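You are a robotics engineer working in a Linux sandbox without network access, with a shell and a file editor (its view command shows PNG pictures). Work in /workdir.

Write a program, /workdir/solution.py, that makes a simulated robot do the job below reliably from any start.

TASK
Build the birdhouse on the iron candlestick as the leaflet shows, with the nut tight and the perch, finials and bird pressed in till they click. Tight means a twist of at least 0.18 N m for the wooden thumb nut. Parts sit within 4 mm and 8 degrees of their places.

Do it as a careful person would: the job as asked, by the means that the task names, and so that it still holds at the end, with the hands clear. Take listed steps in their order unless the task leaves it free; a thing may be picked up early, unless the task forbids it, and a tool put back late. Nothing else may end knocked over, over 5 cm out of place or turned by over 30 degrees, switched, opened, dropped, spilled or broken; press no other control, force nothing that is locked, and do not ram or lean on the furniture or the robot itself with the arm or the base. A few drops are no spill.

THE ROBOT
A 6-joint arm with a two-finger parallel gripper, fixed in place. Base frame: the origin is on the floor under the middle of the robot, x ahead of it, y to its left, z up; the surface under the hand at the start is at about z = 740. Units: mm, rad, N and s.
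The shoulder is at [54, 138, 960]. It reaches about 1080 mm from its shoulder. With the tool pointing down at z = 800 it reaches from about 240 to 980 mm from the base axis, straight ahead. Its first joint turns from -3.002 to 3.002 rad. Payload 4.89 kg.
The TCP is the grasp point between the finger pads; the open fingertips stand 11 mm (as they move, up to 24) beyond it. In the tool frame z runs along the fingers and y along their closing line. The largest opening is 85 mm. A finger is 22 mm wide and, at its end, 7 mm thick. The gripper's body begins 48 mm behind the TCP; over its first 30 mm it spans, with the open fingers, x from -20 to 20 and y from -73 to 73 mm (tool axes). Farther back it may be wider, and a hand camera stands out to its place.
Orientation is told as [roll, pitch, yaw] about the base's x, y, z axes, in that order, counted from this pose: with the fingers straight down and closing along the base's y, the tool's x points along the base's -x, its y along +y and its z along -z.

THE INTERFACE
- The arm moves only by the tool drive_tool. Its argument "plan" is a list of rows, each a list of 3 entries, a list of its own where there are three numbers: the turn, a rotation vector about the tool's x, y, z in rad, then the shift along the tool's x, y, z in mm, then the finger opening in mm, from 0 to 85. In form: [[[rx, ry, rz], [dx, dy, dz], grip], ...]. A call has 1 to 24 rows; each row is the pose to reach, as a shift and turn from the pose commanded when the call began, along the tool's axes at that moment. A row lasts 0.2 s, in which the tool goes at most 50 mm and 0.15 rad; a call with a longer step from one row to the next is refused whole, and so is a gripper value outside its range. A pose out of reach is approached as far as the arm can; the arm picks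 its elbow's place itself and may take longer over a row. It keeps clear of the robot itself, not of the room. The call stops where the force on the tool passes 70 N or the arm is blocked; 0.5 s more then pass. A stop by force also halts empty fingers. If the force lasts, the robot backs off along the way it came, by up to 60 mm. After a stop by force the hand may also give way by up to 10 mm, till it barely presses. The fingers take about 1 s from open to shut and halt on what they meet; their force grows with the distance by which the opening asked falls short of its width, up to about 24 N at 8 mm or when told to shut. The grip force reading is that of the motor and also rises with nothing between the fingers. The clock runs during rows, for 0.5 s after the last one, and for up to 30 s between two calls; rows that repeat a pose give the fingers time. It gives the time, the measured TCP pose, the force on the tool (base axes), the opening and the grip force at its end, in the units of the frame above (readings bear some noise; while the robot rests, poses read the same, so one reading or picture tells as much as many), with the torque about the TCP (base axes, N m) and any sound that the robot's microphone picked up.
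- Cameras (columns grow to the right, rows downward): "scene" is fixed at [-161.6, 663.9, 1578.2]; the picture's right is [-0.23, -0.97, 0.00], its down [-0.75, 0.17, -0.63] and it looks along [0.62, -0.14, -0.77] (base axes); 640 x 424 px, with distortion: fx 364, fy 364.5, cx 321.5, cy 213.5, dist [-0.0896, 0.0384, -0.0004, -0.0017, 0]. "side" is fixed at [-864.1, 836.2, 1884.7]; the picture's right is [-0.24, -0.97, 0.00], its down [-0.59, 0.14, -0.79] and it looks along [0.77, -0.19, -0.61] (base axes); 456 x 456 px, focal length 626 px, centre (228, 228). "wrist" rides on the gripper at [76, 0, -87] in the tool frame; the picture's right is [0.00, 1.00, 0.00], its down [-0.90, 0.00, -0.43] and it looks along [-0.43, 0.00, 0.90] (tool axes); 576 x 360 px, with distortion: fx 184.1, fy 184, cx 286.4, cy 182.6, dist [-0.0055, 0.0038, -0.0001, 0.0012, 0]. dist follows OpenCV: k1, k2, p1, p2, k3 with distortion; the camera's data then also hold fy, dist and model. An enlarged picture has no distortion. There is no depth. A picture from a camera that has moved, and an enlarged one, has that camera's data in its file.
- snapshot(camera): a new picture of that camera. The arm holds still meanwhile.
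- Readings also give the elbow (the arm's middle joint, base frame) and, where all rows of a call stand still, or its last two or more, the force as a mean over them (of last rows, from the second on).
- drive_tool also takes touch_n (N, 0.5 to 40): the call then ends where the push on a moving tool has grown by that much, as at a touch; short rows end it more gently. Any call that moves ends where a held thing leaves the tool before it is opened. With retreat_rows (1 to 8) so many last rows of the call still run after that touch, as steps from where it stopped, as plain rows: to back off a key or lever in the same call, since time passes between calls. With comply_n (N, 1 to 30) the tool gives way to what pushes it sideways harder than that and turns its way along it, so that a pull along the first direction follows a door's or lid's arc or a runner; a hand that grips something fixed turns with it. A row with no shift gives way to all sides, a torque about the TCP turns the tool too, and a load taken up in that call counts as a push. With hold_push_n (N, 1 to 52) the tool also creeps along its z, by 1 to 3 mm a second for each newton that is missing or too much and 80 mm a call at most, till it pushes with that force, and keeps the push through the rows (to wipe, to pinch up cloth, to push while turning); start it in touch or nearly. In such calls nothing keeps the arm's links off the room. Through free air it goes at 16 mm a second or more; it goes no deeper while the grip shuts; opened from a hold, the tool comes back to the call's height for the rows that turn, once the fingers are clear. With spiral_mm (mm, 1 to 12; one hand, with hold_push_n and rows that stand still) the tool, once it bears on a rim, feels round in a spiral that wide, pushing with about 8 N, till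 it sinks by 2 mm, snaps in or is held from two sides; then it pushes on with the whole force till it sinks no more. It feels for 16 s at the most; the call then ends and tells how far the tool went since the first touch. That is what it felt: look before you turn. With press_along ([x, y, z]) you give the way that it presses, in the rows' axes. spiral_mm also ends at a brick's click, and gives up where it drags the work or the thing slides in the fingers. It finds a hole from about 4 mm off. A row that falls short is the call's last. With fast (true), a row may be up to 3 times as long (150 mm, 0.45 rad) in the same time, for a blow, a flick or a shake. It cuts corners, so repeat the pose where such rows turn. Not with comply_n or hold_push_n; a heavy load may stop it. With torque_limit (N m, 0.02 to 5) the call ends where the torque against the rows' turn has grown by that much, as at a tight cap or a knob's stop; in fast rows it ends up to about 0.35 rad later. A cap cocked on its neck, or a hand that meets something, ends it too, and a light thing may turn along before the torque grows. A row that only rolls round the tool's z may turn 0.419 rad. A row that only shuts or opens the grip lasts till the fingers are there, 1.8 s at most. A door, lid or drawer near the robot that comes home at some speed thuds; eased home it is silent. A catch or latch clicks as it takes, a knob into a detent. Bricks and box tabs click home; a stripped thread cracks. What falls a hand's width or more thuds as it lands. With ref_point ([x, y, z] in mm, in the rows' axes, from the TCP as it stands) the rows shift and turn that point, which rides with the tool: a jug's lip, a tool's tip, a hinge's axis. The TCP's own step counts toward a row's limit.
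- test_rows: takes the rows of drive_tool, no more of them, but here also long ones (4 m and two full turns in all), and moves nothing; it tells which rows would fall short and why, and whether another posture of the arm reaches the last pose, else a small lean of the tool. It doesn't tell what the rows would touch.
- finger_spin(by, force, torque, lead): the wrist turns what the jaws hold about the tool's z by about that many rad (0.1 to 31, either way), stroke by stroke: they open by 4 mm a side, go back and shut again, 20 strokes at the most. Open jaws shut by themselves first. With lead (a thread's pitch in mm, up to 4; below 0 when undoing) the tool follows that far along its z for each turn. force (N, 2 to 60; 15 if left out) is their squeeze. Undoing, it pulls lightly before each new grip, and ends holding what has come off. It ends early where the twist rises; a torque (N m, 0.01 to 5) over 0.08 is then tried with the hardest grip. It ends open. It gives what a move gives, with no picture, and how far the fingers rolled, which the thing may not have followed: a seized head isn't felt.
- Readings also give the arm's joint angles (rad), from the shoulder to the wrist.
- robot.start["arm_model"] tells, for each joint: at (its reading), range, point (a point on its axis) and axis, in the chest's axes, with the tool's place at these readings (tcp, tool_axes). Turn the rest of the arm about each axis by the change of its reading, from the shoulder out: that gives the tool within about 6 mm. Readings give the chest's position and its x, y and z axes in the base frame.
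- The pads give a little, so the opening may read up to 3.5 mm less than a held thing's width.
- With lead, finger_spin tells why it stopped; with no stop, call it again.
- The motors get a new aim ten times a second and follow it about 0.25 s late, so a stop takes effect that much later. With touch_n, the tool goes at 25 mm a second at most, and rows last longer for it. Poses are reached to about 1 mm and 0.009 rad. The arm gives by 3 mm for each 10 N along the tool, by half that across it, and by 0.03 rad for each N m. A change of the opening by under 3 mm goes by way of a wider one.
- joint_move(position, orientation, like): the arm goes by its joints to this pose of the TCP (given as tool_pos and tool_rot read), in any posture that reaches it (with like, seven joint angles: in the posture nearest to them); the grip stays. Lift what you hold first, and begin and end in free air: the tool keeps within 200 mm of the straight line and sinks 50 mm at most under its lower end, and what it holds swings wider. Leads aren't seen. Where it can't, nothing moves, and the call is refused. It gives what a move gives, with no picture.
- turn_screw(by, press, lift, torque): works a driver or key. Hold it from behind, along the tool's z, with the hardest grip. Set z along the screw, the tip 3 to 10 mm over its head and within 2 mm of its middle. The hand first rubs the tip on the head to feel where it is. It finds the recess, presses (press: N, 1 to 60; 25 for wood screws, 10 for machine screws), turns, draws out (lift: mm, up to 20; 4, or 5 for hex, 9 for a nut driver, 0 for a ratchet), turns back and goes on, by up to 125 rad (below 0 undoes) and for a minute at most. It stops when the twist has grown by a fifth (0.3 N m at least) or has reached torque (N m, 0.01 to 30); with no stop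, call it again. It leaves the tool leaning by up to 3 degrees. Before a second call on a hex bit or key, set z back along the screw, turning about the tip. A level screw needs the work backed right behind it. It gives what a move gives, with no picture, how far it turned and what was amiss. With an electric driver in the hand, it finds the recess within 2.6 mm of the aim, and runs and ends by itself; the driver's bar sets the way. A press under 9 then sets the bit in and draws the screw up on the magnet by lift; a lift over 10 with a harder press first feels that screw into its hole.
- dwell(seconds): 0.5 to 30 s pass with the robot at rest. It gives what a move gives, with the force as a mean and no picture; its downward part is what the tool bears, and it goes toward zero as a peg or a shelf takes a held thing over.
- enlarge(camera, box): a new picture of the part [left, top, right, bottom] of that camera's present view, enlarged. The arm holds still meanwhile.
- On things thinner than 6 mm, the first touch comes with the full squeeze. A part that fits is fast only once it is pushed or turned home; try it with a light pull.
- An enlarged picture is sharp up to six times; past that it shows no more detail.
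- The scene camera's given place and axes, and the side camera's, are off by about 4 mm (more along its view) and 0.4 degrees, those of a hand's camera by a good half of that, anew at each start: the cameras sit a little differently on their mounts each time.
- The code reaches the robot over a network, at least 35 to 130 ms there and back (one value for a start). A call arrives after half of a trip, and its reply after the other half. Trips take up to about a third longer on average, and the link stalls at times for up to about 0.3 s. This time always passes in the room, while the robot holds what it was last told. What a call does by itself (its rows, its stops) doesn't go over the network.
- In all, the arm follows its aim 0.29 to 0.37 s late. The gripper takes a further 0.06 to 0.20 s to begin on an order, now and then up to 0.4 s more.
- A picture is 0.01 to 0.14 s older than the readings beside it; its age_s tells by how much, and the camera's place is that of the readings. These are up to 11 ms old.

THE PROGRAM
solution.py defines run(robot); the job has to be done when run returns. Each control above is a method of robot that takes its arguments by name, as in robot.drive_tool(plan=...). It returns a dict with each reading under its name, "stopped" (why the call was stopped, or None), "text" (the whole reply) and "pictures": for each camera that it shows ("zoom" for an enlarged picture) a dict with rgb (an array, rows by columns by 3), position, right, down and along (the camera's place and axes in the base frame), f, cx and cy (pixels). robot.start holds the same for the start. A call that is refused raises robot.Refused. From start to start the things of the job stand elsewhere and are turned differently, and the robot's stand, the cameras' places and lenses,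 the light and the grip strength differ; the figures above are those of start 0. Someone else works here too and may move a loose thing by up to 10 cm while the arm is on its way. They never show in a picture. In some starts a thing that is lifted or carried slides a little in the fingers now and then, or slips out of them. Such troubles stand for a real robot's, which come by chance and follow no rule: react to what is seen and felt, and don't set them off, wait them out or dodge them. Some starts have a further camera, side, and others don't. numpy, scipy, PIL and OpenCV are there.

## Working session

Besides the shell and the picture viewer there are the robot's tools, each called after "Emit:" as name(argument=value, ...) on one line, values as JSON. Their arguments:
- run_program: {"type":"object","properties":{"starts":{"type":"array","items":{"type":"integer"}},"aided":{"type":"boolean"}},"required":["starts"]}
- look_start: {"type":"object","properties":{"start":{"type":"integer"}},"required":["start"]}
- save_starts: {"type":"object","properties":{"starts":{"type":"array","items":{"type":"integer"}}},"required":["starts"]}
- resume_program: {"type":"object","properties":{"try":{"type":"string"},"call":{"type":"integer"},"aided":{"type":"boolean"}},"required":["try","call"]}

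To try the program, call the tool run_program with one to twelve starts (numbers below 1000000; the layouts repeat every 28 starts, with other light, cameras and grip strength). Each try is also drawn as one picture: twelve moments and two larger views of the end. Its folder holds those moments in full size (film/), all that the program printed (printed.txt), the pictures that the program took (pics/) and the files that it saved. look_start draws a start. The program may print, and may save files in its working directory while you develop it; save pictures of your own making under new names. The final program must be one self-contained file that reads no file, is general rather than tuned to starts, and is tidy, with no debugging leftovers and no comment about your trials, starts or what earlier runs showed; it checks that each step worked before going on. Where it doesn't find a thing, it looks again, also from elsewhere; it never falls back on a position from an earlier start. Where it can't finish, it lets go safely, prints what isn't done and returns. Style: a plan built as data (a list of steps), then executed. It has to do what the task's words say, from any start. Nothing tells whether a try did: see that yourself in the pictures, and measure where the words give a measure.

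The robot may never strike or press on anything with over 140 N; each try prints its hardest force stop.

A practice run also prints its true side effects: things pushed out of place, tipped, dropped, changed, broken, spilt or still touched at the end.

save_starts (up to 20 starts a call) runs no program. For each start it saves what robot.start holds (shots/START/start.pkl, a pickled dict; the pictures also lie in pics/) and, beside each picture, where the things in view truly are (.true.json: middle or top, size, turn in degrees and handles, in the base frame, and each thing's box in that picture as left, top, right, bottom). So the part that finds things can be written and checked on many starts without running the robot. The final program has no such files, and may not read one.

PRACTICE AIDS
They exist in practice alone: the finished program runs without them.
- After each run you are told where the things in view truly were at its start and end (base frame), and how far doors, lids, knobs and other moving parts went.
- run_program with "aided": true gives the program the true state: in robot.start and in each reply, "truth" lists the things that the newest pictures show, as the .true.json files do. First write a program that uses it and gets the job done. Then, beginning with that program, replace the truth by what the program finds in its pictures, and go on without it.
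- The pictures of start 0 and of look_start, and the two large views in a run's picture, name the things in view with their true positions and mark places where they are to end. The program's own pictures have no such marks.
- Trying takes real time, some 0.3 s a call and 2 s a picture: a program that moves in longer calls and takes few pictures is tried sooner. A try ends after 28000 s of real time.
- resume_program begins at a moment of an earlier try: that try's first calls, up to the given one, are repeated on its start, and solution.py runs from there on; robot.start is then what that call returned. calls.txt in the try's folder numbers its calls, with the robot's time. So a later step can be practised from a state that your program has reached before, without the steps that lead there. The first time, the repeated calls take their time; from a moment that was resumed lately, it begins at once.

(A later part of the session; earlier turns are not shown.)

```bash
cd /workdir && cat src/d_arm.py src/e_plan.py
```

```text
# ---------------------------------------------------------------- moving

class Arm:
    """The robot's controls, in poses of the base frame."""

    def __init__(self, robot):
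        self.robot, self.mount, self.grip, self.heard = robot, CAMERA_MOUNT, 85.0, ""
        self.read(robot.start)
        self.aim = self.tool
        scene = robot.start["pictures"]["scene"]
        axes = Rotation.from_matrix(np.c_[scene["right"], scene["down"], scene["along"]])
        self.fixed = Pose(scene["position"], axes.as_matrix())

    def read(self, reply):
        self.reply = reply
        self.tool = Pose(reply["tool_pos"], Rotation.from_euler("xyz", reply["tool_rot"]).as_matrix() @ DOWN.R)
        self.opening, self.force = reply["grip_width"], np.array(reply["force"])
        self.heard += str(reply.get("heard") or "")

    def follow(self, waypoints, stride=45.0, **options):
        """Goes straight from one pose to the next. Returns why it was stopped, if it was."""
        poses = [self.aim]
        for goal in waypoints:
            start = poses[-1]
            step = start.inverse() @ goal
            count = max(1, math.ceil(np.linalg.norm(step.p) / stride), math.ceil(step.angle() / min(7, stride / 4)))
            poses += [start.towards(goal, (k + 1) / count) for k in range(count)]
        poses = poses[1:]
        while poses:
            steps = [self.aim.inverse() @ pose for pose in poses[:24]]
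            steps = list(itertools.takewhile(lambda s: s.angle() < 110, steps))
            goal, poses = poses[len(steps) - 1], poses[len(steps):]
            plan = [[s.rotvec().tolist(), s.p.tolist(), self.grip] for s in steps]
            self.read(self.robot.drive_tool(plan=plan, **options))
            strayed = np.linalg.norm(self.tool.p - goal.p) > 5 or {"comply_n", "hold_push_n"} & set(options)
            self.aim = self.tool if strayed or self.reply["stopped"] else goal.towards(self.tool, 0.35)
            if self.reply["stopped"]:
                return self.reply["stopped"]
        return None

    def set_grip(self, opening):
        self.grip = float(opening)
        self.read(self.robot.drive_tool(plan=[[[0, 0, 0], [0, 0, 0], self.grip]]))

    def rest(self, seconds=0.5):
        self.read(self.robot.dwell(seconds=seconds))

    def spin(self, **how):
        self.read(self.robot.finger_spin(**how))
        self.aim, self.grip = self.tool, self.opening

    def camera(self, name, tool):
        return tool @ self.mount if name == "wrist" else self.fixed

    def preview(self, tool, camera="wrist"):
        """A view that tells what a camera would take in with the tool at a pose."""
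        wide = self.robot.start["pictures"][camera]
        return View(wide["rgb"], wide["f"], (wide["cx"], wide["cy"]), self.camera(camera, tool),
                    hand_at(tool, self.opening))

    def look(self, points, margin=12.0, camera="wrist"):
        """An enlarged picture that takes in the points."""
        wide = self.robot.start["pictures"][camera]
        size, (k1, k2) = np.array(wide["rgb"].shape[1::-1], float), wide.get("dist", (0, 0))[:2]
        local = self.camera(camera, self.tool).inverse() @ points
        depth = np.maximum(local[:, 2:], 30)
        rays = local[:, :2] / depth
        square = np.minimum(1, (rays ** 2).sum(1, keepdims=True))
        pixels = rays * (1 + k1 * square + k2 * square ** 2) * wide["f"] + [wide["cx"], wide["cy"]]
        low, high = (pixels - margin * wide["f"] / depth).min(0), (pixels + margin * wide["f"] / depth).max(0)
        half = size / 2 * np.clip(((high - low) / size).max(), 1 / 6, 1)
        centre = np.clip((low + high) / 2, half, size - half)
        return self.enlarge(np.r_[centre - half, centre + half], camera)

    def enlarge(self, corners, camera="wrist"):
        picture = self.robot.enlarge(camera=camera, box=[float(c) for c in corners])["pictures"]["zoom"]
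        return View(picture["rgb"], picture["f"], (picture["cx"] - 0.5, picture["cy"] - 0.5),
                    self.camera(camera, self.tool), hand_at(self.tool, self.opening))

    def fingers(self):
        return Thing("fingers", Shape(pads(self.opening)), self.tool)

    def panorama(self):
        """A sharp picture of all that the hand's camera sees before the fingers, put together from six."""
        wide = self.robot.start["pictures"]["wrist"]
        size = np.array(wide["rgb"].shape[1::-1]) // 3
        rgb, centre = np.zeros((6 * size[1] - 8, 9 * size[0] - 12, 3), np.uint8), 3 * np.array([wide["cx"], wide["cy"]]) - 8
        for corner in itertools.product(range(3), range(2)):
            tile = self.enlarge(np.r_[corner * size, corner * size + size])
            scale = 3 * wide["f"] / tile.focal
            cv2.warpAffine(tile.rgb, np.c_[np.eye(2) * scale, centre - scale * tile.centre], rgb.shape[1::-1], rgb,
                           cv2.INTER_LINEAR, cv2.BORDER_TRANSPARENT)
        return View(rgb, 3 * wide["f"], centre, tile.camera, tile.hand)


def viewpoint(point, distance, yaw, tilt=0.0, above=10.0, aside=0.0):
    """The tool pose that has a point at a distance from the camera, so far above and beside its axis."""
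    attitude = turn("z", yaw) @ turn("y", tilt) @ DOWN
    return attitude.moved(point - attitude @ CAMERA_MOUNT @ turn("x", above) @ turn("y", aside) @ (Z * distance))


def outward(point):
    return turn("z", polar(point)[1]) @ X


def drawn_in(tool):
    """The pose, moved towards the robot as far as the arm's reach demands."""
    while joints_for(tool)[1] < 4 and polar(tool.p)[0] > 400:
        tool = tool.moved(-2 * outward(tool.p))
    return tool


def rise(pose, height):
    path = []
    while pose.p[2] < height - 0.1:
        pose = drawn_in(pose.moved(Z * min(25, height - pose.p[2])))
        path.append(pose)
    return path


def swing(start, goal):
    """Poses from start to goal with the joints turning evenly, so that the wrist stays within its range."""
    a, b = joints_for(start)[0], joints_for(goal)[0]
    count = math.ceil(max(abs(b - a).max() / 0.11, np.linalg.norm(goal.p - start.p) / 40, 1))
    return [arm_at(a + (b - a) * k / count)[0] for k in range(1, count)] + [goal]


# ---------------------------------------------------------------- the plan

@dataclass(eq=False)
class Spot:
    """A place for a part: on which thing (None: the table) and where on it.

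    The part slides in by the depth along its own z, and may lean about its x by the play while it does.
    """
    base: str | None
    pose: Pose
    depth: float = 0.0
    play: float = 0.0


@dataclass(eq=False)
class Step:
    label: str
    shape: Shape
    spot: Spot
    finish: str = "set"


NUT_SPOT = Spot("floor", at(), STUD_Z - SEAT_Z)
PLAN = [
    Step("the floor on the candlestick", FLOOR, Spot("candlestick", at(z=SEAT_Z), 21)),
    Step("the nut", NUT, NUT_SPOT, "screw"),
    Step("the back gable", BACK_GABLE, Spot("floor", at(0, GABLE_Y, 0, 180), 11, 3)),
    Step("the front gable", FRONT_GABLE, Spot("floor", at(0, -GABLE_Y), 11, 3)),
    *[Step("a side wall", WALL, Spot("floor", at(x, 0, 0, 90), 84)) for x in (WALL_X, -WALL_X)],
    Step("the perch", PERCH, Spot("front gable", at(0, -6, PERCH_Z) @ turn("x", 90), 11), "click"),
    *[Step("a picket", PICKET, Spot("floor", at(x, PICKET_Y, -9), 9, 3)) for x in PICKET_XS],
    Step("the roof", ROOF, Spot("floor", at(z=56.4), 16)),
    *[Step("a finial", FINIAL, Spot("roof", at(0, y, RIDGE_Z), 11), "click") for y in (FINIAL_Y, -FINIAL_Y)],
    Step("the bird", BIRD, Spot("roof", at(z=RIDGE_Z), 11), "click"),
]

# Where each part stands in its rack or tray.
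HOMES = {name: Spot(group[0][0], pose, 14 if shape is WALL else 11, 0 if group[0][1] is TRAY else 3)
         for group in GROUPS for name, shape, pose in group[1:]}


# ---------------------------------------------------------------- grasps

APPROACH_GAP, RELEASE_GAP, SLOT_GAP = 16.0, 7.0, 6.0


@dataclass(eq=False)
class Grasp:
    """The tool's pose in a part's frame, the width held, and how much less it is liked than the best.

    A shallow grasp holds only the rim of a board; in a slotted one the fingers stand in slots of the part.
    """
    tool: Pose
    width: float
    cost: float = 0.0
    shallow: bool = False
    slotted: bool = False

    def opening(self, gap):
        return min(85.0, self.width + (SLOT_GAP if self.slotted else gap))


def both(*angles):
    return sorted({s * a for a in angles for s in (-1, 1)})


def pinches(point, beyond, width, tilts=(0,), leans=(0,), yaw=0, cost=0.0):
    """Grasps whose fingertips pass a point of the part by some way, with the hand either way round.

    Untilted, the fingers point down and close along y, turned by the yaw. The hand tilts about the closing line
    and leans across it.
    """
    reach = fingertip(width) - beyond
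    return [Grasp(at(*point, yaw) @ turn("y", tilt) @ turn("x", lean) @ at(z=reach, yaw=flip) @ DOWN,
                  width, cost + (tilt / 35) ** 2 + abs(lean) / 8)
            for tilt in tilts for lean in leans for flip in (0, 180)]


def edge_pinches(point, thickness, tilts, leans):
    """Grasps on the rim of a board with the hand leaning: so shallow that the board wedges without turning."""
    grasps = []
    for tilt, lean in itertools.product(tilts, leans):
        a = math.radians(abs(lean))
        depth = thickness * max(0.58, math.tan(a + 0.08))
        middle = np.array(point) + turn("y", tilt) @ (-Z * depth / 2)
        grasps += pinches(middle, (depth * math.cos(a) - thickness * math.sin(a)) / 2,
                          thickness * math.cos(a) + depth * math.sin(a), [tilt], [lean], cost=3 + (lean / 20) ** 2)
    return [replace(grasp, shallow=True) for grasp in grasps]


def low_pinches(points, up, closing, width, tilts=both(0, 32, 45, 58), cost=3.0, **kind):
    """Grasps for a part that lies with one of its directions up: the pads reach down to a point and no farther."""
    grasps = []
    for (rank, point), grasp in itertools.product(enumerate(points), pinches((0, 0, 0), 0, width, tilts)):
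        corners = grasp.tool @ np.concatenate(pads(width))
        lowest = corners[corners[:, 2] < corners[:, 2].min() + 0.3].mean(0)
        tool = Pose(point, np.c_[np.cross(closing, up), closing, up]) @ grasp.tool.moved(-lowest)
        grasps.append(Grasp(tool, width, cost + grasp.cost + rank / 2, **kind))
    return grasps


def grid(xs, ys, zs):
    return list(itertools.product(xs, ys, zs))


EAVES, SLOPE, SPINE = (turn("y", angle) @ X for angle in (45, -45, -5.8))
GABLE_GRASPS = [
    *pinches((0, 0, 107), 11, 12, both(0, 15, 30, 45)),
    *[g for s in (-1, 1) for g in pinches((s * 18, 0, 84), 6, 12, (s * 15, s * 30, s * 45), cost=1)],
    *[g for s in (-1, 1) for g in pinches((s * 26, 0, 80), 4, 12, (s * 60, s * 68, s * 76), cost=1)],
    *edge_pinches((0, 0, PEAK_Z), 12, both(0, 20, 40), both(5, 10, 15, 20, 25, 30, 35)),
    *low_pinches(grid((-WALL_X, WALL_X), [6.8], (45, 20)), Y, X, 23),
    *low_pinches(grid([0], (4, 0), (-10, -13)), -Y, X, 50),
    *low_pinches(grid([0], (-4, 0), (-10, -13)), Y, X, 50),
    *low_pinches([(0, 0, 6)], -Z, Y, 12, both(0, 30, 60))]
GRASPS = {
    FLOOR: [*low_pinches([(0, 0, -6)], Z, Y, 71.4, both(0, 15, 30, 45), 0, slotted=True),
            *low_pinches([(0, 0, -6)], -Z, Y, 71.4, both(0, 45), slotted=True),
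            *pinches((0, -63.2, 8), 5.5, 40, yaw=90, cost=3), *pinches((0, -63.2, 8), 5.5, 16.5, cost=4),
            *pinches((0, -63.2, 8), 2, 40, both(15, 30), yaw=90, cost=4)],
    NUT: [*pinches((0, 0, 9), 6, 34), *low_pinches([(0, 0, 3)], Z, Y, 34, both(20, 45, 55)),
          *low_pinches([(0, 0, 14)], -Z, Y, 34), *low_pinches([(-6, 0, 9)], X, Y, 34, [0])],
    BACK_GABLE: GABLE_GRASPS,
    FRONT_GABLE: GABLE_GRASPS,
    WALL: [*[g for x in (-15, 0, 15) for g in pinches((x, 0, 66), 10, 6, both(0, 12, 24, 36), cost=abs(x) / 20)],
           *edge_pinches((0, 0, 77), 6, [0], both(5, 10, 15, 20, 25)),
           *pinches((24, 0, 66), 6, 6, (30, 45, 60, 75), cost=2),
           *low_pinches(grid([0], (-1.2, 0.3), (52, 38.5, 66)), Y, X, 70.6),
           *low_pinches(grid((0, 22), (-1.2, 0.3), [38.5]), Y, Z, 77, cost=5)],
    PERCH: [*pinches((0, 0, 33.2), 8, 16, (30, 38, 45)), *low_pinches(grid((-6, -3.5), [0], [31]), X, Y, 16),
            *low_pinches([(-3.5, 0, 17)], X, Y, 10, both(0, 15), cost=5)],
    PICKET: [*pinches((0, 0, 36), 8, 6), *pinches((0, 0, 35), 4, 6, both(15, 25, 35)),
             *pinches((0, 0, 34), 1.5, 6, both(45, 55)), *pinches((0, 0, 29), 0, 14, both(50, 60), yaw=90),
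             *low_pinches(grid([0], (-1.2, 0.3), (32, 20, 8)), Y, X, 14),
             *low_pinches(grid((-4.5, 0), [0], (32, 14)), X, Y, 6)],
    ROOF: [*pinches((0, 0, 83), 9, 19, both(0, 15, 30), yaw=90),
           *[g for y in (-35, 35) for g in pinches((0, y, 83), 3, 19, both(45, 58), yaw=90, cost=2)],
           *low_pinches(grid([50], (0, -40, 40), [19.4]), EAVES, SLOPE, 5.4, both(0, 45))],
    FINIAL: [*pinches((0, 0, 17), 9, 17, both(0, 12, 24, 36)), *low_pinches(grid((-6.5, -4), [0], [16]), X, Y, 17)],
    BIRD: [*pinches((1.7, 0, 20.8), 9, 23, both(0, 15, 30), both(0, 8, 16)),
           *[g for s in (-1, 1) for g in low_pinches(grid([-4.7], (-7 * s, -4.5 * s), [31.5]), s * Y, SPINE, 57.4)],
           *[g for s in (-1, 1) for g in low_pinches([(0, -3 * s, -4)], s * Y, X, 13.6, [0], 6)]],
}


@functools.cache
def grasps_of(shape):
    """The grasps of a part at which the hand touches it with the pads alone, the best first."""
    part = Thing("part", shape, Pose())
    return sorted((g for g in GRASPS[shape] if g.slotted or hand_at(g.tool, g.opening(4)).gap(part, 1) > 0.5),
                  key=lambda g: g.cost)


# ---------------------------------------------------------------- keeping clear

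LINK_RADIUS = 62.0
MISS_COST, SLOT_COST, TABLE_COST = 2.0, 6.0, 14.0


def back_off(tool, distance):
    """The pose that far back along the fingers, drawn in as far as the arm's reach demands."""
    return drawn_in(tool @ at(z=-distance))


def posture_cost(tool):
    """Prefers a wrist far from its stop, the camera uppermost, and fingers that point away from the robot."""
    if tool.R[2, 2] > 0.2 or not reachable(tool):
        return math.inf
    joints, slack = joints_for(tool)
    return ((joints[5] / 3) ** 4 + max(0, -tool.R[2, 0]) + max(0, 1 - slack / 12)
            + 0.5 * math.hypot(*tool.R[:2, 2]) - 0.5 * tool.R[:, 2] @ outward(tool.p))


def arch(start, goal, room):
    """The lowest way up, across and down that keeps clear, and how far it falls short of the room that is wanted.

    The room that is wanted grows with the distance from the ends.
    """
    ends = [(pose, room(pose)) for pose in (start, goal)]
    scant, best = min(3, *(gap for _, gap in ends)) - 1.5, (-12.0, [])
    for height in max(start.p[2], goal.p[2]) + np.arange(0, 330, 30):
        up, down = [start, *rise(start, height)], [goal, *rise(goal, height)][::-1]
        legs, spare = [up[1:], swing(up[-1], down[0]), down[1:]], 0.0
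        for pose in itertools.takewhile(lambda _: spare > best[0], itertools.chain(*legs)):
            wanted = min(25, *(gap - 1 + 0.2 * math.dist(pose.p, end.p) for end, gap in ends))
            gap = room(pose, wanted)
            spare = min(spare, gap - wanted if gap > scant else -math.inf)
        best = max(best, (spare, legs), key=lambda b: b[0])
        if best[0] > -0.1:
            break
    return best


def way_up(end, room):
    """Short steps from a pose, always on from the roomiest place yet reached, till the hand can rise freely."""
    scant, ways, tried = min(3, room(end)) - 1.5, {(0, 0, 0): (0.0, [end])}, {(0, 0, 0)}
    while ways and len(tried) < 900:
        cell = max(ways, key=lambda c: ways[c][0])
        way = ways.pop(cell)[1]
        if all(room(pose, 16) >= 16 for pose in (way[-1], *rise(way[-1], end.p[2] + 220))):
            return way
        for near in {tuple(np.add(cell, step)) for step in grid((-1, 0, 1), (-1, 0, 1), (0, 1))} - tried:
            tried.add(near)
            pose = end.moved(8 * np.array(near))
            gap = room(pose) if reachable(pose) else scant
            if gap > scant:
                ways[near] = (gap + 0.5 * near[2], way + [pose])
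    return [end]


@dataclass
class Stance:
    """How a part stands in a spot while it is held: how it leans, and which of its like sides is which."""
    cost: float
    lean: Pose = None
    same: Pose = None


@dataclass
class Move:
    """With which grasp, opening and stance to pick a part up, and where to take it."""
    cost: float
    grasp: Grasp = None
    opening: float = 0.0
    stance: Stance = None
    spot: Spot = None


class Scene:
    """Where the things on the table are, and how the hand can move among them."""

    def __init__(self, table):
        self.table, self.things, self.spots, self.area = table, {}, dict(HOMES), None
        self.misses = collections.Counter()

    def others(self, *things):
        names = {thing.name for thing in things if thing}
        return [t for t in self.things.values() if t.name not in names]

    def carrier(self, thing):
        spot = self.spots.get(thing.name)
        return self.carrier(self.things[spot.base]) if spot and spot.base else thing

    def group(self, thing):
        """All that stands together with a thing, the carrier first."""
        carrier = self.carrier(thing)
        return [carrier] + [t for t in self.others(carrier) if self.carrier(t) is carrier]

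    def space(self, things, motion, far):
        """The room, up to far, that things would have among the rest of the kit after a motion."""
        return min((thing.moved(motion).gap(other, far) for thing in things for other in self.others(*things)
                    if other.shape is not LEAFLET), default=far)

    def pose_of(self, spot):
        return self.things[spot.base].pose @ spot.pose if spot.base else spot.pose

    def way_out(self, spot, lean):
        return (self.pose_of(spot) @ lean).R[:, 2] if spot.depth else Z

    def free_place(self, part):
        """The roomiest point of the table amid the kit that the hand reaches with ease."""
        corners = np.concatenate([t.pose @ t.shape.points[::5] for t in self.others(part)])[:, :2]
        points = np.random.default_rng(0).dirichlet(np.full(len(self.area), 0.3), 600) @ self.area
        return np.r_[max(points, key=lambda p: np.linalg.norm(corners - p, axis=1).min()
                         - max(0, abs(polar(p)[0] - 620) - 80)), self.table]

    def room(self, tool, opening, obstacles, far, load=None):
        """The least room, up to far, round the hand, the arm's wrist and a load: (shape, pose in the hand)."""
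        bodies = [hand_at(tool, opening)] + ([Thing("load", load[0], tool @ load[1])] if load else [])
        links = arm_at(joints_for(tool)[0])[1]
        gaps = [far, links[:, 2].min() - self.table - LINK_RADIUS]
        gaps += [body.corners()[:, 2].min() - self.table for body in bodies]
        for thing in obstacles:
            gaps += [body.gap(thing, far) for body in bodies]
            gaps.append(thing.shape.distance(thing.pose.inverse() @ links, far + LINK_RADIUS) - LINK_RADIUS)
        return min(gaps)

    def crowding(self, part, out, tool, width, opening, least):
        """How cramped it is to come to a part, grasp it and draw it out, or the reverse."""
        if not reachable(tool.moved(out)):
            return math.inf
        others, room = self.others(part), 6.0
        for pose, size, obstacles in ((tool, width, others), (tool, opening, others), (tool.moved(out), width, others),
                                      (back_off(tool, 20), opening, [part, *others])):
            room = self.room(pose, size, obstacles, room)
            if room < least:
                return math.inf
        return (6 - room) / 3

    def stance(self, part, spot, grasp, gap, least=1.5):
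        """The best way for a part to stand in a spot with the hand on it."""
        pose, ways = self.pose_of(spot), []
        for lean in both(0, 0 if grasp.shallow else spot.play):
            for same in SYMMETRIES[part.shape]:
                tool = pose @ turn("x", lean) @ same @ grasp.tool
                askew = spot is NUT_SPOT and (tool.R[2, 2] > -0.998 or math.dist(tool.p[:2], pose.p[:2]) > 2.5)
                ways.append(Stance(math.inf if askew else posture_cost(tool) + abs(lean) / 5, turn("x", lean), same))
        best = Stance(math.inf)
        for way in sorted(ways, key=lambda w: w.cost):
            if way.cost < best.cost - 0.1:
                standing = Thing(part.name, part.shape, pose @ way.lean @ way.same)
                way.cost += self.crowding(standing, self.way_out(spot, way.lean) * (spot.depth + 4),
                                          standing.pose @ grasp.tool, grasp.width, grasp.opening(gap), least)
                best = min(best, way, key=lambda w: w.cost)
        return best

    def stations(self, part):
        """Vacant spots where a part can stand while the hand changes its grasp: slots first, then the table."""
        kin = next((kin for kin in (GABLES, (PERCH, FINIAL, BIRD)) if part.shape in kin), [part.shape])
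        spots = [HOMES[name] for group in GROUPS for name, shape, _ in group[1:] if shape in kin]
        spots += [step.spot for step in PLAN if step.shape in kin and kin is GABLES]
        yaws = [180] if kin is GABLES else range(60, 360, 60) if part.shape is BIRD else []
        spots += [replace(spot, pose=spot.pose @ at(yaw=yaw)) for spot in spots for yaw in yaws]
        place = self.free_place(part)
        return [s for s in spots if self.is_vacant(s, part)] + [
            Spot(None, at(*place, yaw) @ rest) for rest in rests(part.shape) for yaw in range(0, 360, 45)]

    def is_vacant(self, spot, part=None):
        return all(math.dist(t.pose.p, self.pose_of(spot).p) > 10 for t in self.others(part) if t.name != spot.base)

    def is_supported(self, part, motion):
        """Whether a part could lie where a motion takes it: on something and not inside it."""
        moved = part.moved(motion)
        height = moved.corners()[:, 2].min() - self.table
        return (height > -5 and buried(moved.pose @ part.shape.inner, self.others(part), self.table).mean() < 0.3
                and min(height, self.space([part], motion, 6)) < 6)

    def sits_in(self, part, spot):
        shift, angle = misplacement(part, self.pose_of(spot))
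        return shift < 3.5 and angle < 7

    def spot_of(self, part, spots):
        """The spot that a part stands in, if any; only a likeness of it, if the part does not sit as it should."""
        for spot in spots:
            local = self.pose_of(spot).inverse() @ part.pose
            if math.hypot(*local.p[:2]) < 9 and -6 < local.p[2] < spot.depth and local.R[2, 2] > 0.85:
                return spot if self.sits_in(part, spot) else replace(spot, play=0)
        return None

    def source(self, part):
        """The spot that a part is in, just as it stands."""
        return replace(self.spots.get(part.name) or Spot(None, None), base=None, pose=part.pose)

    def next_move(self, part, goal, gap=APPROACH_GAP, least=1.5):
        """The first move of the cheapest chain that takes a part to its goal, by way of stations if need be."""
        stance = functools.cache(functools.partial(self.stance, part))

        def best_move(here, there, limit):
            best = Move(limit)
            for grasp in itertools.takewhile(lambda g: g.cost < best.cost - 0.1, grasps_of(part.shape)):
                pick = stance(here, grasp, gap, least)
                cost = grasp.cost + pick.cost + MISS_COST * self.misses[part.name, grasp]
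                if cost < best.cost:
                    cost += stance(there, grasp, RELEASE_GAP, least).cost
                    best = min(best, Move(cost, grasp, grasp.opening(gap), pick, there), key=lambda move: move.cost)
            return best

        reached, waiting = {self.source(part): (0.0, None)}, [goal, *self.stations(part)]
        while reached:
            here = min(reached, key=lambda spot: reached[spot][0])
            total, first = reached.pop(here)
            if here is goal:
                return first
            waiting = [spot for spot in waiting if spot is not here]
            for there in waiting:
                base = total + (0 if there is goal else SLOT_COST if there.base else TABLE_COST)
                move = best_move(here, there, min(reached.get(s, [math.inf])[0] for s in (there, goal)) - base)
                if move.grasp:
                    reached[there] = (base + move.cost, first or move)
        return None

    def rough_move(self, part):
        """A move that takes hold of a loose part anyhow, only to lay it down where there is more room."""
        centre, points, grasps = part.pose @ part.shape.centre, part.pose @ part.shape.points, []
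        for yaw, aside in itertools.product(range(0, 180, 12), both(0, 4, 8)):
            frame = at(*centre, yaw) @ at(aside)
            band = frame.inverse() @ points
            band = band[abs(band[:, 0]) < 11]
            low, high = band[:, 1].min(), band[:, 1].max()
            left, right = (band[abs(band[:, 1] - side) < 1, 0] for side in (low, high))
            skew = max(0, left.min() - right.max(), right.min() - left.max()) / (high - low)
            if high - low < 78 and skew < 0.6:
                tips = frame @ [(0, (low + high) / 2, band[:, 2].min() + up) for up in (2.5, 4)]
                grasps += low_pinches(tips, Z, frame.R[:, 1], high - low, cost=8 * skew + abs(aside) / 4)
        costs = [grasp.cost + posture_cost(grasp.tool) for grasp in grasps]
        for gap, grasp in itertools.product((14, 6), [grasps[i] for i in np.argsort(costs) if costs[i] < math.inf]):
            if self.crowding(part, Z * 12, grasp.tool, grasp.width, grasp.opening(gap), 1) < math.inf:
                grasp = replace(grasp, tool=part.pose.inverse() @ grasp.tool)
                return Move(0, grasp, grasp.opening(gap), Stance(0, Pose(), Pose()))
        return None

    def pressing(self, things, points, way):
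        """The handiest tool pose with the shut fingertips on one of the points of some things, to drag them a way."""
        touches = [touch for yaw in range(0, 180, 20)
                   for touch in low_pinches(points, Z, at(yaw=yaw) @ Y, 1, both(0, 30, 45, 58))]
        others = self.others(*things)
        costs = [touch.cost + posture_cost(touch.tool) + posture_cost(touch.tool.moved(way)) for touch in touches]
        for tool in (touches[i].tool for i in np.argsort(costs) if costs[i] < math.inf):
            if (all(self.room(tool.moved(way * share), 1, others, 3) >= 3 for share in (0, 1, 0.5, 0.25, 0.75))
                    and self.room(tool.moved(Z * 4), 1, things, 1.5) >= 1.5
                    and self.room(back_off(tool.moved(Z * 6), 40), 1, self.others(), 5) >= 5):
                return tool
        return None

    def nearer(self, rack):
        """How to drag a rack a little towards the robot: the tool's pose and its way."""
        side = -np.sign(rack.pose.R[:, 1] @ outward(rack.pose.p))
        for way in (rack.pose.R[:, 1] * side * length for length in (42, 30, 18)):
            tool = self.pressing(self.group(rack), [rack.pose @ (0, 10 * side, rack.shape.high[2])], way)
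            if tool and self.space(self.group(rack), Pose(way), 5) >= 5:
                return tool, way
        return None

    def into_the_open(self, part):
        """How to drag a loose part to where there is more room round it and the hand reaches it more easily."""
        area, centre = ConvexHull(self.area).equations, part.pose @ part.shape.centre

        def merit(way):
            outside = max(0, (area @ np.r_[(centre + way)[:2], 1]).max())
            return (self.space([part], Pose(way), 50) - max(0, polar(centre + way)[0] - 780) / 3 - outside / 2
                    - np.linalg.norm(way) / 20)

        points = [centre, *sorted(part.pose @ part.shape.inner, key=lambda p: math.dist(p[:2], centre[:2]))[4::9]]
        columns = [point + np.arange(0, 60, 0.5)[:, None] * Z for point in points]
        tops = [top for column in columns for top in column[part.shape.depths(part.pose.inverse() @ column) < 0][-1:]]
        touching, ways = min(0, self.space([part], Pose(Z * 2), 1)), []
        for heading in (at(yaw=yaw) @ X for yaw in range(0, 360, 20)):
            free = itertools.takewhile(lambda d: self.space([part], Pose(heading * d + Z * 2), 1) > touching - 0.5,
                                       range(5, 165, 5))
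            ways += [heading * length for length in free if length % 20 == 0]
        for way in sorted(ways, key=merit, reverse=True)[:25]:
            tool = self.pressing([part], tops, way)
            if tool:
                return tool, way
        return None

    def route(self, start, goal, opening, obstacles, load):
        """The way from one tool pose to another, in legs: out of a cramped place if need be, up, across and down."""
        def room(pose, far=25):
            return self.room(pose, opening, obstacles, far, load)

        spare, legs = arch(start, goal, room)
        if spare < -6:
            out, back = way_up(start, room), way_up(goal, room)
            better, middle = arch(out[-1], back[-1], room)
            legs = [out[1:], *middle, back[-2::-1]] if better > spare else legs
        if not legs:
            raise Trouble("there is no clear way for the hand")
        return legs
```

```bash
cd /workdir && sed -n 1,330p src/f_build.py
```

```text
# ---------------------------------------------------------------- building

SURE, FAIR, FAINT = 0.52, 0.38, 0.25
OVERVIEWS = ((0, 750), (0, 600), (18, 700), (-18, 700), (10, 880), (-10, 880))
SCANS = ((0, -10, 0), (50, -20, 0), (-50, -20, 0), (0, -10, 45), (0, -10, -45), (0, 15, 0))
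NUDGES = ((0, 0), (0, 1.6), (0, -1.6), (1.6, 0), (-1.6, 0))
GABLE_LEANS = (4.5, 6.5, 2.5)
ATTEMPTS, SHIFTS, MISSES = 30, 8, 2


class Builder:
    def __init__(self, robot):
        self.robot, self.arm, self.scene = robot, Arm(robot), Scene(TABLE_Z)
        self.held, self.grasp, self.snug, self.lost = None, None, 0.0, None
        self.built, self.shifts = {}, collections.Counter()
        eye, along = self.arm.fixed.p, self.arm.fixed.R[:, 2]
        self.bearing = polar(eye + along * (TABLE_Z - eye[2]) / along[2])[1]

    # -- going about

    def load(self):
        return self.held and (self.held.shape, self.grasp.tool.inverse())

    def go(self, poses, stride, **options):
        """Follows the poses, minding the part in the hand. Returns whether the hand was stopped."""
        stopped = self.arm.follow(poses, stride, **options)
        self.mind_part()
        return bool(stopped)

    def mind_part(self):
        if self.held:
            self.held.pose = self.arm.tool @ self.grasp.tool.inverse()
            if self.arm.opening < 1.5 or "left the tool" in (self.arm.reply["stopped"] or ""):
                self.held, self.lost = None, self.held
                raise Trouble(f"the {self.lost.name} slipped out")

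    def obstacles(self):
        return self.scene.others(self.held, self.lost)

    def is_clear(self, tool, room):
        return reachable(tool) and self.scene.room(tool, self.arm.grip, self.obstacles(), room, self.load()) >= room

    def travel(self, goal):
        """Takes the hand to a pose. A part is carried low for as much of the way as is clear."""
        arm, low = self.arm, []
        if self.held and goal.p[2] > arm.aim.p[2] + 60:
            low = swing(arm.aim, goal.moved(Z * (arm.aim.p[2] - goal.p[2])))
            low = list(itertools.takewhile(lambda pose: self.is_clear(pose, 15), low))
            while low and not self.is_clear(low[-1], 35):
                low.pop()
        start, opening = low[-1] if low else arm.aim, max(arm.opening, arm.grip)
        for leg in (low, *self.scene.route(start, goal, opening, self.obstacles(), self.load())):
            if leg and (self.go(leg, 30 if self.held else 45) or np.linalg.norm(arm.force) > 6):
                raise Trouble("the hand was stopped on its way")

    # -- finding things

    def look(self, things, margin=12.0):
        self.arm.rest()
        self.mind_part()
        return self.arm.look(np.concatenate([t.corners() for t in things]), margin)

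    def table_point(self, radius, aside=0.0):
        return at(*SHOULDER[:2], self.scene.table, self.bearing + aside) @ (X * radius)

    def overview(self, aside, radius):
        self.travel(viewpoint(self.table_point(radius, aside), 660, self.bearing + aside, -20, 15))
        self.arm.rest()
        return self.arm.panorama()

    def scans(self, middle, radius):
        """Views of a round patch, each from elsewhere."""
        patch = Thing("patch", Shape([lathe((radius, -20), (radius, 20))]), Pose(middle))
        for yaw, tilt, aside in SCANS:
            pose = drawn_in(viewpoint(middle, 200 + radius, polar(middle)[1] + yaw, tilt, 20, aside))
            for pose in (p for p in (pose, *rise(pose, pose.p[2] + 150)) if self.is_clear(p, 30)):
                self.travel(pose)
                yield self.look([patch], 0)
                break

    def match(self, things, views, spread, reach, start=Pose(), frame=None):
        """Fits things to views from a first guess at their motion. Returns how well they fit, and the motion."""
        others, frame = self.scene.others(self.lost, *things), start @ (frame or things[0].pose)
        motion, quality = fit([t.moved(start) for t in things], views, others, frame, spread, reach)
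        if things != [self.held]:
            fitted = [t.moved(motion @ start) for t in things]
            quality *= math.sqrt(np.mean([view.coloured(fitted, others) for view in views]))
        return quality, motion @ start

    def adopt(self, things, matches, least=FAIR):
        """Moves the things as the best of the matches says, if that is good enough."""
        score, motion = max(matches, key=lambda m: m[0], default=(0, None))
        if score >= least:
            for thing in things:
                thing.pose = motion @ thing.pose
        return score >= least

    def search(self, things, view, region, spread=ON_TABLE, least=FAIR):
        """Looks for things about where they were, and all over a round region of the table."""
        trials = [Pose(), *[Pose(at(yaw=a) @ (6 * X)) for a in range(0, 360, 60)]]
        if any(thing.shape.colour for thing in things):
            trials += Hunt(things, [view], self.scene.others(self.lost, *things), self.scene.table).on_table(region)
        matches = [self.match(things, [view], spread, reach, trial) for trial in trials for reach in (4, 9)]
        matches = [m for m in matches if m[0] >= least and self.scene.space(things, m[1], 1) > -4]
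        return self.adopt(things, matches, least)

    def survey(self):
        """Finds the kit on the table."""
        missing = [[Thing(name, shape, at(z=TABLE_Z) @ pose) for name, shape, pose in group] for group in GROUPS]
        self.scene.things.clear()
        for number, (aside, radius) in enumerate(OVERVIEWS):
            view = self.overview(aside, radius)
            for group in list(missing):
                region, least = (self.table_point(800), 520), SURE - 0.03 * number
                if group[0].shape is LEAFLET:
                    if "wall rack" not in self.scene.things:
                        continue
                    region, least = (self.scene.things["wall rack"].pose.p + 150 * outward(region[0]), 250), FAINT
                if self.search(group, view, region, ROUGHLY_ON_TABLE, least):
                    self.scene.things.update({t.name: t for t in group})
                    missing.remove(group)
            if not missing:
                self.scene.area = np.array([t.middle()[:2] for t in self.scene.others() if t.shape is not LEAFLET])
                return view
        raise Trouble("could not find the " + ", ".join(group[0].name for group in missing))

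    def calibrate(self, overview):
        """Learns the table's height and how the cameras sit, from views of the kit with the hand turned about."""
        arm, scene, floor = self.arm, self.scene, self.scene.things["floor"]
        groups = [[scene.things[name] for name, _, _ in group] for group in GROUPS if group[0][1] is not LEAFLET]
        far = arm.look(np.concatenate([thing.corners() for group in groups for thing in group]), 10, "scene")
        views = [overview]
        for yaw, tilt, aside in (-70, 0, -20), (0, -28, 0), (0, 0, 25), (70, 0, 20):
            self.travel(viewpoint(floor.middle(), 270, polar(floor.pose.p)[1] + yaw, tilt, 10, aside))
            views.append(self.look([floor], 30))
            if self.match([floor], views[-1:], (10, 10, 5, 0.6, 0.6, 3), 14)[0] < FAIR:
                raise Trouble("the floor has been moved")
        finger_view = arm.look(arm.fingers().corners(), 8)
        for group in GROUPS:
            carrier = scene.things[group[0][0]].pose
            for name, _, pose in group:
                scene.things[name].pose = at(*carrier.p[:2], TABLE_Z, carrier.yaw()) @ pose
        for reach in 14, 4:
            arm.mount = arm.mount @ calibrate(groups, views, finger_view, arm.fingers(), [], reach)
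        if take_aim(far, [thing for group in groups for thing in group]) < FAINT:
            raise Trouble("the fixed camera does not show the kit as the hand's camera does")
        arm.mount = arm.mount @ calibrate(groups, views, finger_view, arm.fingers(), [far], 4)
        arm.fixed, scene.table = far.camera, scene.things["candlestick"].pose.p[2]
        leaflet = [scene.things["leaflet"]]
        self.adopt(leaflet, [self.match(leaflet, [overview], ROUGHLY_ON_TABLE, reach) for reach in (4, 9)], FAINT)

    def locate(self, thing):
        """Makes sure of where a thing and all that stands with it are. Returns whether they are where they were."""
        things, before = self.scene.group(thing), thing.pose
        frame = Pose(things[0].middle())
        view, region = self.look(things, 20), (frame.p, things[0].shape.radius + 120)
        loose = things == [thing] and thing.shape in GRASPS
        matches = [self.match(things, [view], ON_TABLE, reach, frame=frame) for reach in (3, 8)]
        if (self.adopt(things, [m for m in matches if math.dist(m[1] @ frame.p, frame.p) < 3])
                or self.adopt(things, matches, SURE) or self.search(things, view, region, least=SURE if loose else FAIR)):
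            return misplacement(thing, before)[0] < 12
        if loose or not any(self.search(things, view, region) for view in self.scans(*region)):
            self.lost = thing if loose else self.lost
            raise Trouble(f"the {things[0].name} is not to be found")
        return False

    def sightings(self, part, views, region, spots):
        """Where a loose part may be, in the spots or in any attitude over a region: (how likely, motion), best first."""
        scene, found = self.scene, []
        top = part.shape.radius + max([scene.table] + [t.corners()[:, 2].max() for t in scene.others(part)
                                                       if math.dist(t.middle()[:2], region[0][:2]) < region[1] + 80])
        trials = [Pose(), *[scene.pose_of(spot) @ part.pose.inverse() for spot in spots],
                  *Hunt([part], views, scene.others(part), scene.table).anywhere(region, top)]
        for trial in trials:
            score, motion = self.match([part], views, (5, 5, 5, 10, 10, 10), 4, trial, Pose(part.middle()))
            if score > FAINT and scene.is_supported(part, motion):
                found.append((score + 0.12 * any(scene.sits_in(part.moved(motion), spot) for spot in spots), motion))
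        return sorted(found, key=lambda sighting: -sighting[0])

    def pin_down(self, part, spots, least):
        """Makes sure from close by of how a loose part lies, and of the things round it. Returns how well it fits."""
        scene, region = self.scene, (part.middle(), part.shape.radius + 25)
        views = list(itertools.islice(self.scans(*region), 4))
        found = self.sightings(part, views, region, spots) if views else []
        if self.adopt([part], found, least):
            upright = max((part.pose @ same for same in SYMMETRIES[part.shape]), key=lambda pose: pose.R[2, 2])
            part.pose, self.lost = squared(part.shape, upright), None
            self.settle(part, views)
            for carrier in {scene.carrier(t) for t in scene.others(part) if t.gap(part, 30) < 30}:
                things = scene.group(carrier)
                self.adopt(things, [self.match(things, views, (3, 3, 0.3, 0.1, 0.1, 2), r) for r in (3, 8)], SURE)
            scene.spots[part.name] = scene.spot_of(part, spots)
        return found[0][0] if found else 0.0

    def settle(self, part, views):
        """Where a part all but rests on the table or on a holder, takes it that it does."""
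        scene, centre = self.scene, part.pose @ part.shape.centre
        tops = [t.corners()[:, 2].max() for t in scene.others(part) if not t.shape.colour and t.gap(part, 3) < 3]
        levels = []
        for top, rest, same in itertools.product((scene.table, *tops), rests(part.shape), SYMMETRIES[part.shape]):
            tilt = Rotation.align_vectors([Z], [part.pose.R @ (rest @ same).R[2]])[0]
            drop = top + (rest @ part.shape.centre)[2] - centre[2]
            if abs(drop) < 3 and tilt.magnitude() < 0.1:
                levels.append(about(Pose(centre), Pose(Z * drop, tilt.as_matrix())))
        free = self.match([part], views, (1, 1, 1, 1, 1, 1), 2, frame=Pose(centre))[0]
        spread = (2, 2, 0.01, 0.01, 0.01, 3)
        self.adopt([part], [self.match([part], views, spread, 3, level, Pose(centre)) for level in levels], 0.8 * free)

    def recover(self, goal):
        """Finds the lost part: first round where it was last, then farther and farther off."""
        scene, part, last, searched, doubtful = self.scene, self.lost, self.lost.pose, [], []
        spots = [spot for spot in (goal, *scene.stations(part)) if spot.base]
        scene.spots[part.name], self.arm.grip = None, 85

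        def found_in(views, region):
            part.pose = last
            for score, motion in self.sightings(part, views, region, spots)[:12]:
                part.pose = motion @ last
                if score > FAIR and all(math.dist(part.middle(), t.middle()) > part.shape.radius for _, t in doubtful):
                    doubtful.append((self.pin_down(part, spots, SURE), part.moved(Pose())))
                    if not self.lost:
                        return True
            return False

        for place in sorted([part.middle()[:2], *scene.area], key=lambda p: math.dist(p, part.middle()[:2])):
            if all(math.dist(place, other) > 130 for other in searched):
                searched.append(place)
                region, views = (np.r_[place, scene.table + 30], 190), []
                for view in self.scans(*region):
                    views.append(view)
                    if len(views) % 3 == 0 and found_in(views, region):
                        return
        score, likeliest = max(doubtful, key=lambda d: d[0], default=(0, part))
        part.pose = likeliest.pose
        if score < FAIR or self.pin_down(part, spots, FAIR) < FAIR:
            raise Failure(f"the {part.name} is lost")

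    def shown_from(self, tool, things, camera="wrist"):
        """How much of the things' edges a camera would see past the hand and its load."""
        view, load = self.arm.preview(tool, camera), self.held.moved(tool @ self.arm.tool.inverse())
        return sum(t.shape.weight[view.shown(t, [*self.obstacles(), load])].sum() for t in things)

    def lookout(self, things, tool):
        """A clear pose above a tool pose, or near it, from which the things show."""
        poses = [drawn_in(tool.moved(Z * up)) for up in (45, 90)]
        poses += [drawn_in(tool.moved(at(yaw=a) @ (aside, 0, up))) for aside, up in ((100, 45), (160, 90))
                  for a in range(0, 360, 45)]
        best = (0, tool)
        for pose in (p for p in poses if self.is_clear(p, 15)):
            best = max(best, (self.shown_from(pose, things) if things else math.inf, pose), key=lambda b: b[0])
            if best[0] > 200:
                break
        return best[1]

    # -- minding the part in the hand

    def show_pose(self, lift, within):
        """A clear pose in which the fixed camera sees the part from the side of a finger.

        It is lifted by so much, and within that distance of the middle of the kit.
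        """
        tool, eye, poses = self.arm.aim, self.arm.fixed.p, []
        inward = np.r_[self.scene.area.mean(0) - tool.p[:2], 0]
        point = tool.p + Z * lift + inward * max(0, 1 - within / np.linalg.norm(inward))
        point -= outward(point) * max(0, polar(point)[0] - 760)
        ray = (eye - point) / np.linalg.norm(eye - point)
        facing = at(*point, math.degrees(math.atan2(ray[1], ray[0])))
        for yaw, lean, aside in itertools.product(range(-180, 180, 20), (0, 15, 30, 45), both(0, 25)):
            pose = about(facing, turn("yx", (-lean, aside))) @ Pose(point, turn("z", yaw).R @ tool.R)
            poses.append((abs(yaw) / 900 + math.hypot(lean, aside) / 60 - min(0.7, abs(pose.R[:, 1] @ ray)) * 2, pose))
        for _, pose in sorted(poses, key=lambda p: p[0]):
            links = arm_at(joints_for(pose)[0])[1] - point
            hidden = (np.linalg.norm(np.cross(links, ray), axis=1) < LINK_RADIUS + 10) & (links @ ray > 0)
            if not hidden.any() and self.is_clear(pose, 18):
                part = self.held.moved(pose @ self.arm.tool.inverse())
                if self.shown_from(pose, [part], "scene") > 8 + 0.4 * part.shape.radius:
                    return pose
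        return None

    def examine(self):
        """Finds how the part sits in the fingers, from the hand's camera and the fixed one together."""
        arm, part = self.arm, self.held
        poses = (self.show_pose(lift, within) for lift in (40, 50, 70, 100, 140) for within in (240, 500))
        for least, pose in zip((SURE, SURE, FAIR), filter(None, poses)):
            self.travel(pose)
            near, frame = self.look([part], 15), arm.tool @ at(z=15)
            far = arm.look(part.corners(), 15, "scene")
            spread = (4, 1, 4, 6 if self.grasp.shallow else 1.5, 8, 3)
            matches = [self.match([part], [near, far], spread, 3, frame=frame)]
            if matches[0][0] < SURE + 0.2:
                slides = [about(frame, at(x, 0, z) @ turn("y", angle))
                          for x, z, angle in grid(range(-12, 13, 3), range(-9, 22, 3), range(-90, 91, 2))]
                slides = Hunt([part], [near, far], self.obstacles(), self.scene.table).among(slides)
                slides += [about(frame, turn("x", angle)) for angle in both(5, 10, 16) if self.grasp.shallow]
                others = [self.match([part], [near, far], spread, 4, slide, frame) for slide in slides]
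                best = max(others, key=lambda m: m[0])[1]
                others += [self.match([part], [near, far], spread, reach, best, frame) for reach in (5, 9, 14)]
                matches += [m for m in others if m[0] > matches[0][0] + 0.05]
            if self.adopt([part], matches, least):
                self.grasp = replace(self.grasp, tool=part.pose.inverse() @ arm.tool)
                self.snug = self.snugness(near)
                return
        raise Trouble(f"the {part.name} cannot be made out in the fingers")

    def snugness(self, view):
        """How well the view bears out that the part sits in the fingers as it did."""
        return self.match([self.held], [view], (0.3, 0.3, 0.3, 0.7, 0.7, 0.7), 1.2, frame=self.arm.tool @ at(z=15))[0]

    def has_slid(self):
        """Looks whether the part still sits in the fingers as it did, and examines it if that is in doubt."""
        score, before = self.snugness(self.look([self.held], 15)), self.grasp.tool
        if score > 0.8 * self.snug:
            return False
        self.examine()
        if misplacement(self.held, self.arm.tool @ before.inverse())[0] < 1.5:
            self.snug = min(self.snug, score)
        return True

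    # -- handling parts

    def drag(self, thing, tool, way):
        """Slides a thing, and all that stands in it, over the table with the fingertips pressed on its top."""
        arm, hold = self.arm, thing.pose.inverse() @ tool
        arm.grip = 0
        self.travel(back_off(tool.moved(Z * 8), 65))
        if not self.locate(thing):
            raise Trouble(f"the {thing.name} has been moved")
        self.shifts[thing.name] += thing.shape not in GRASPS
        tool = thing.pose @ hold
        self.go([back_off(tool.moved(Z * 6), 40), back_off(tool.moved(Z * 6), 20)], 12)
```

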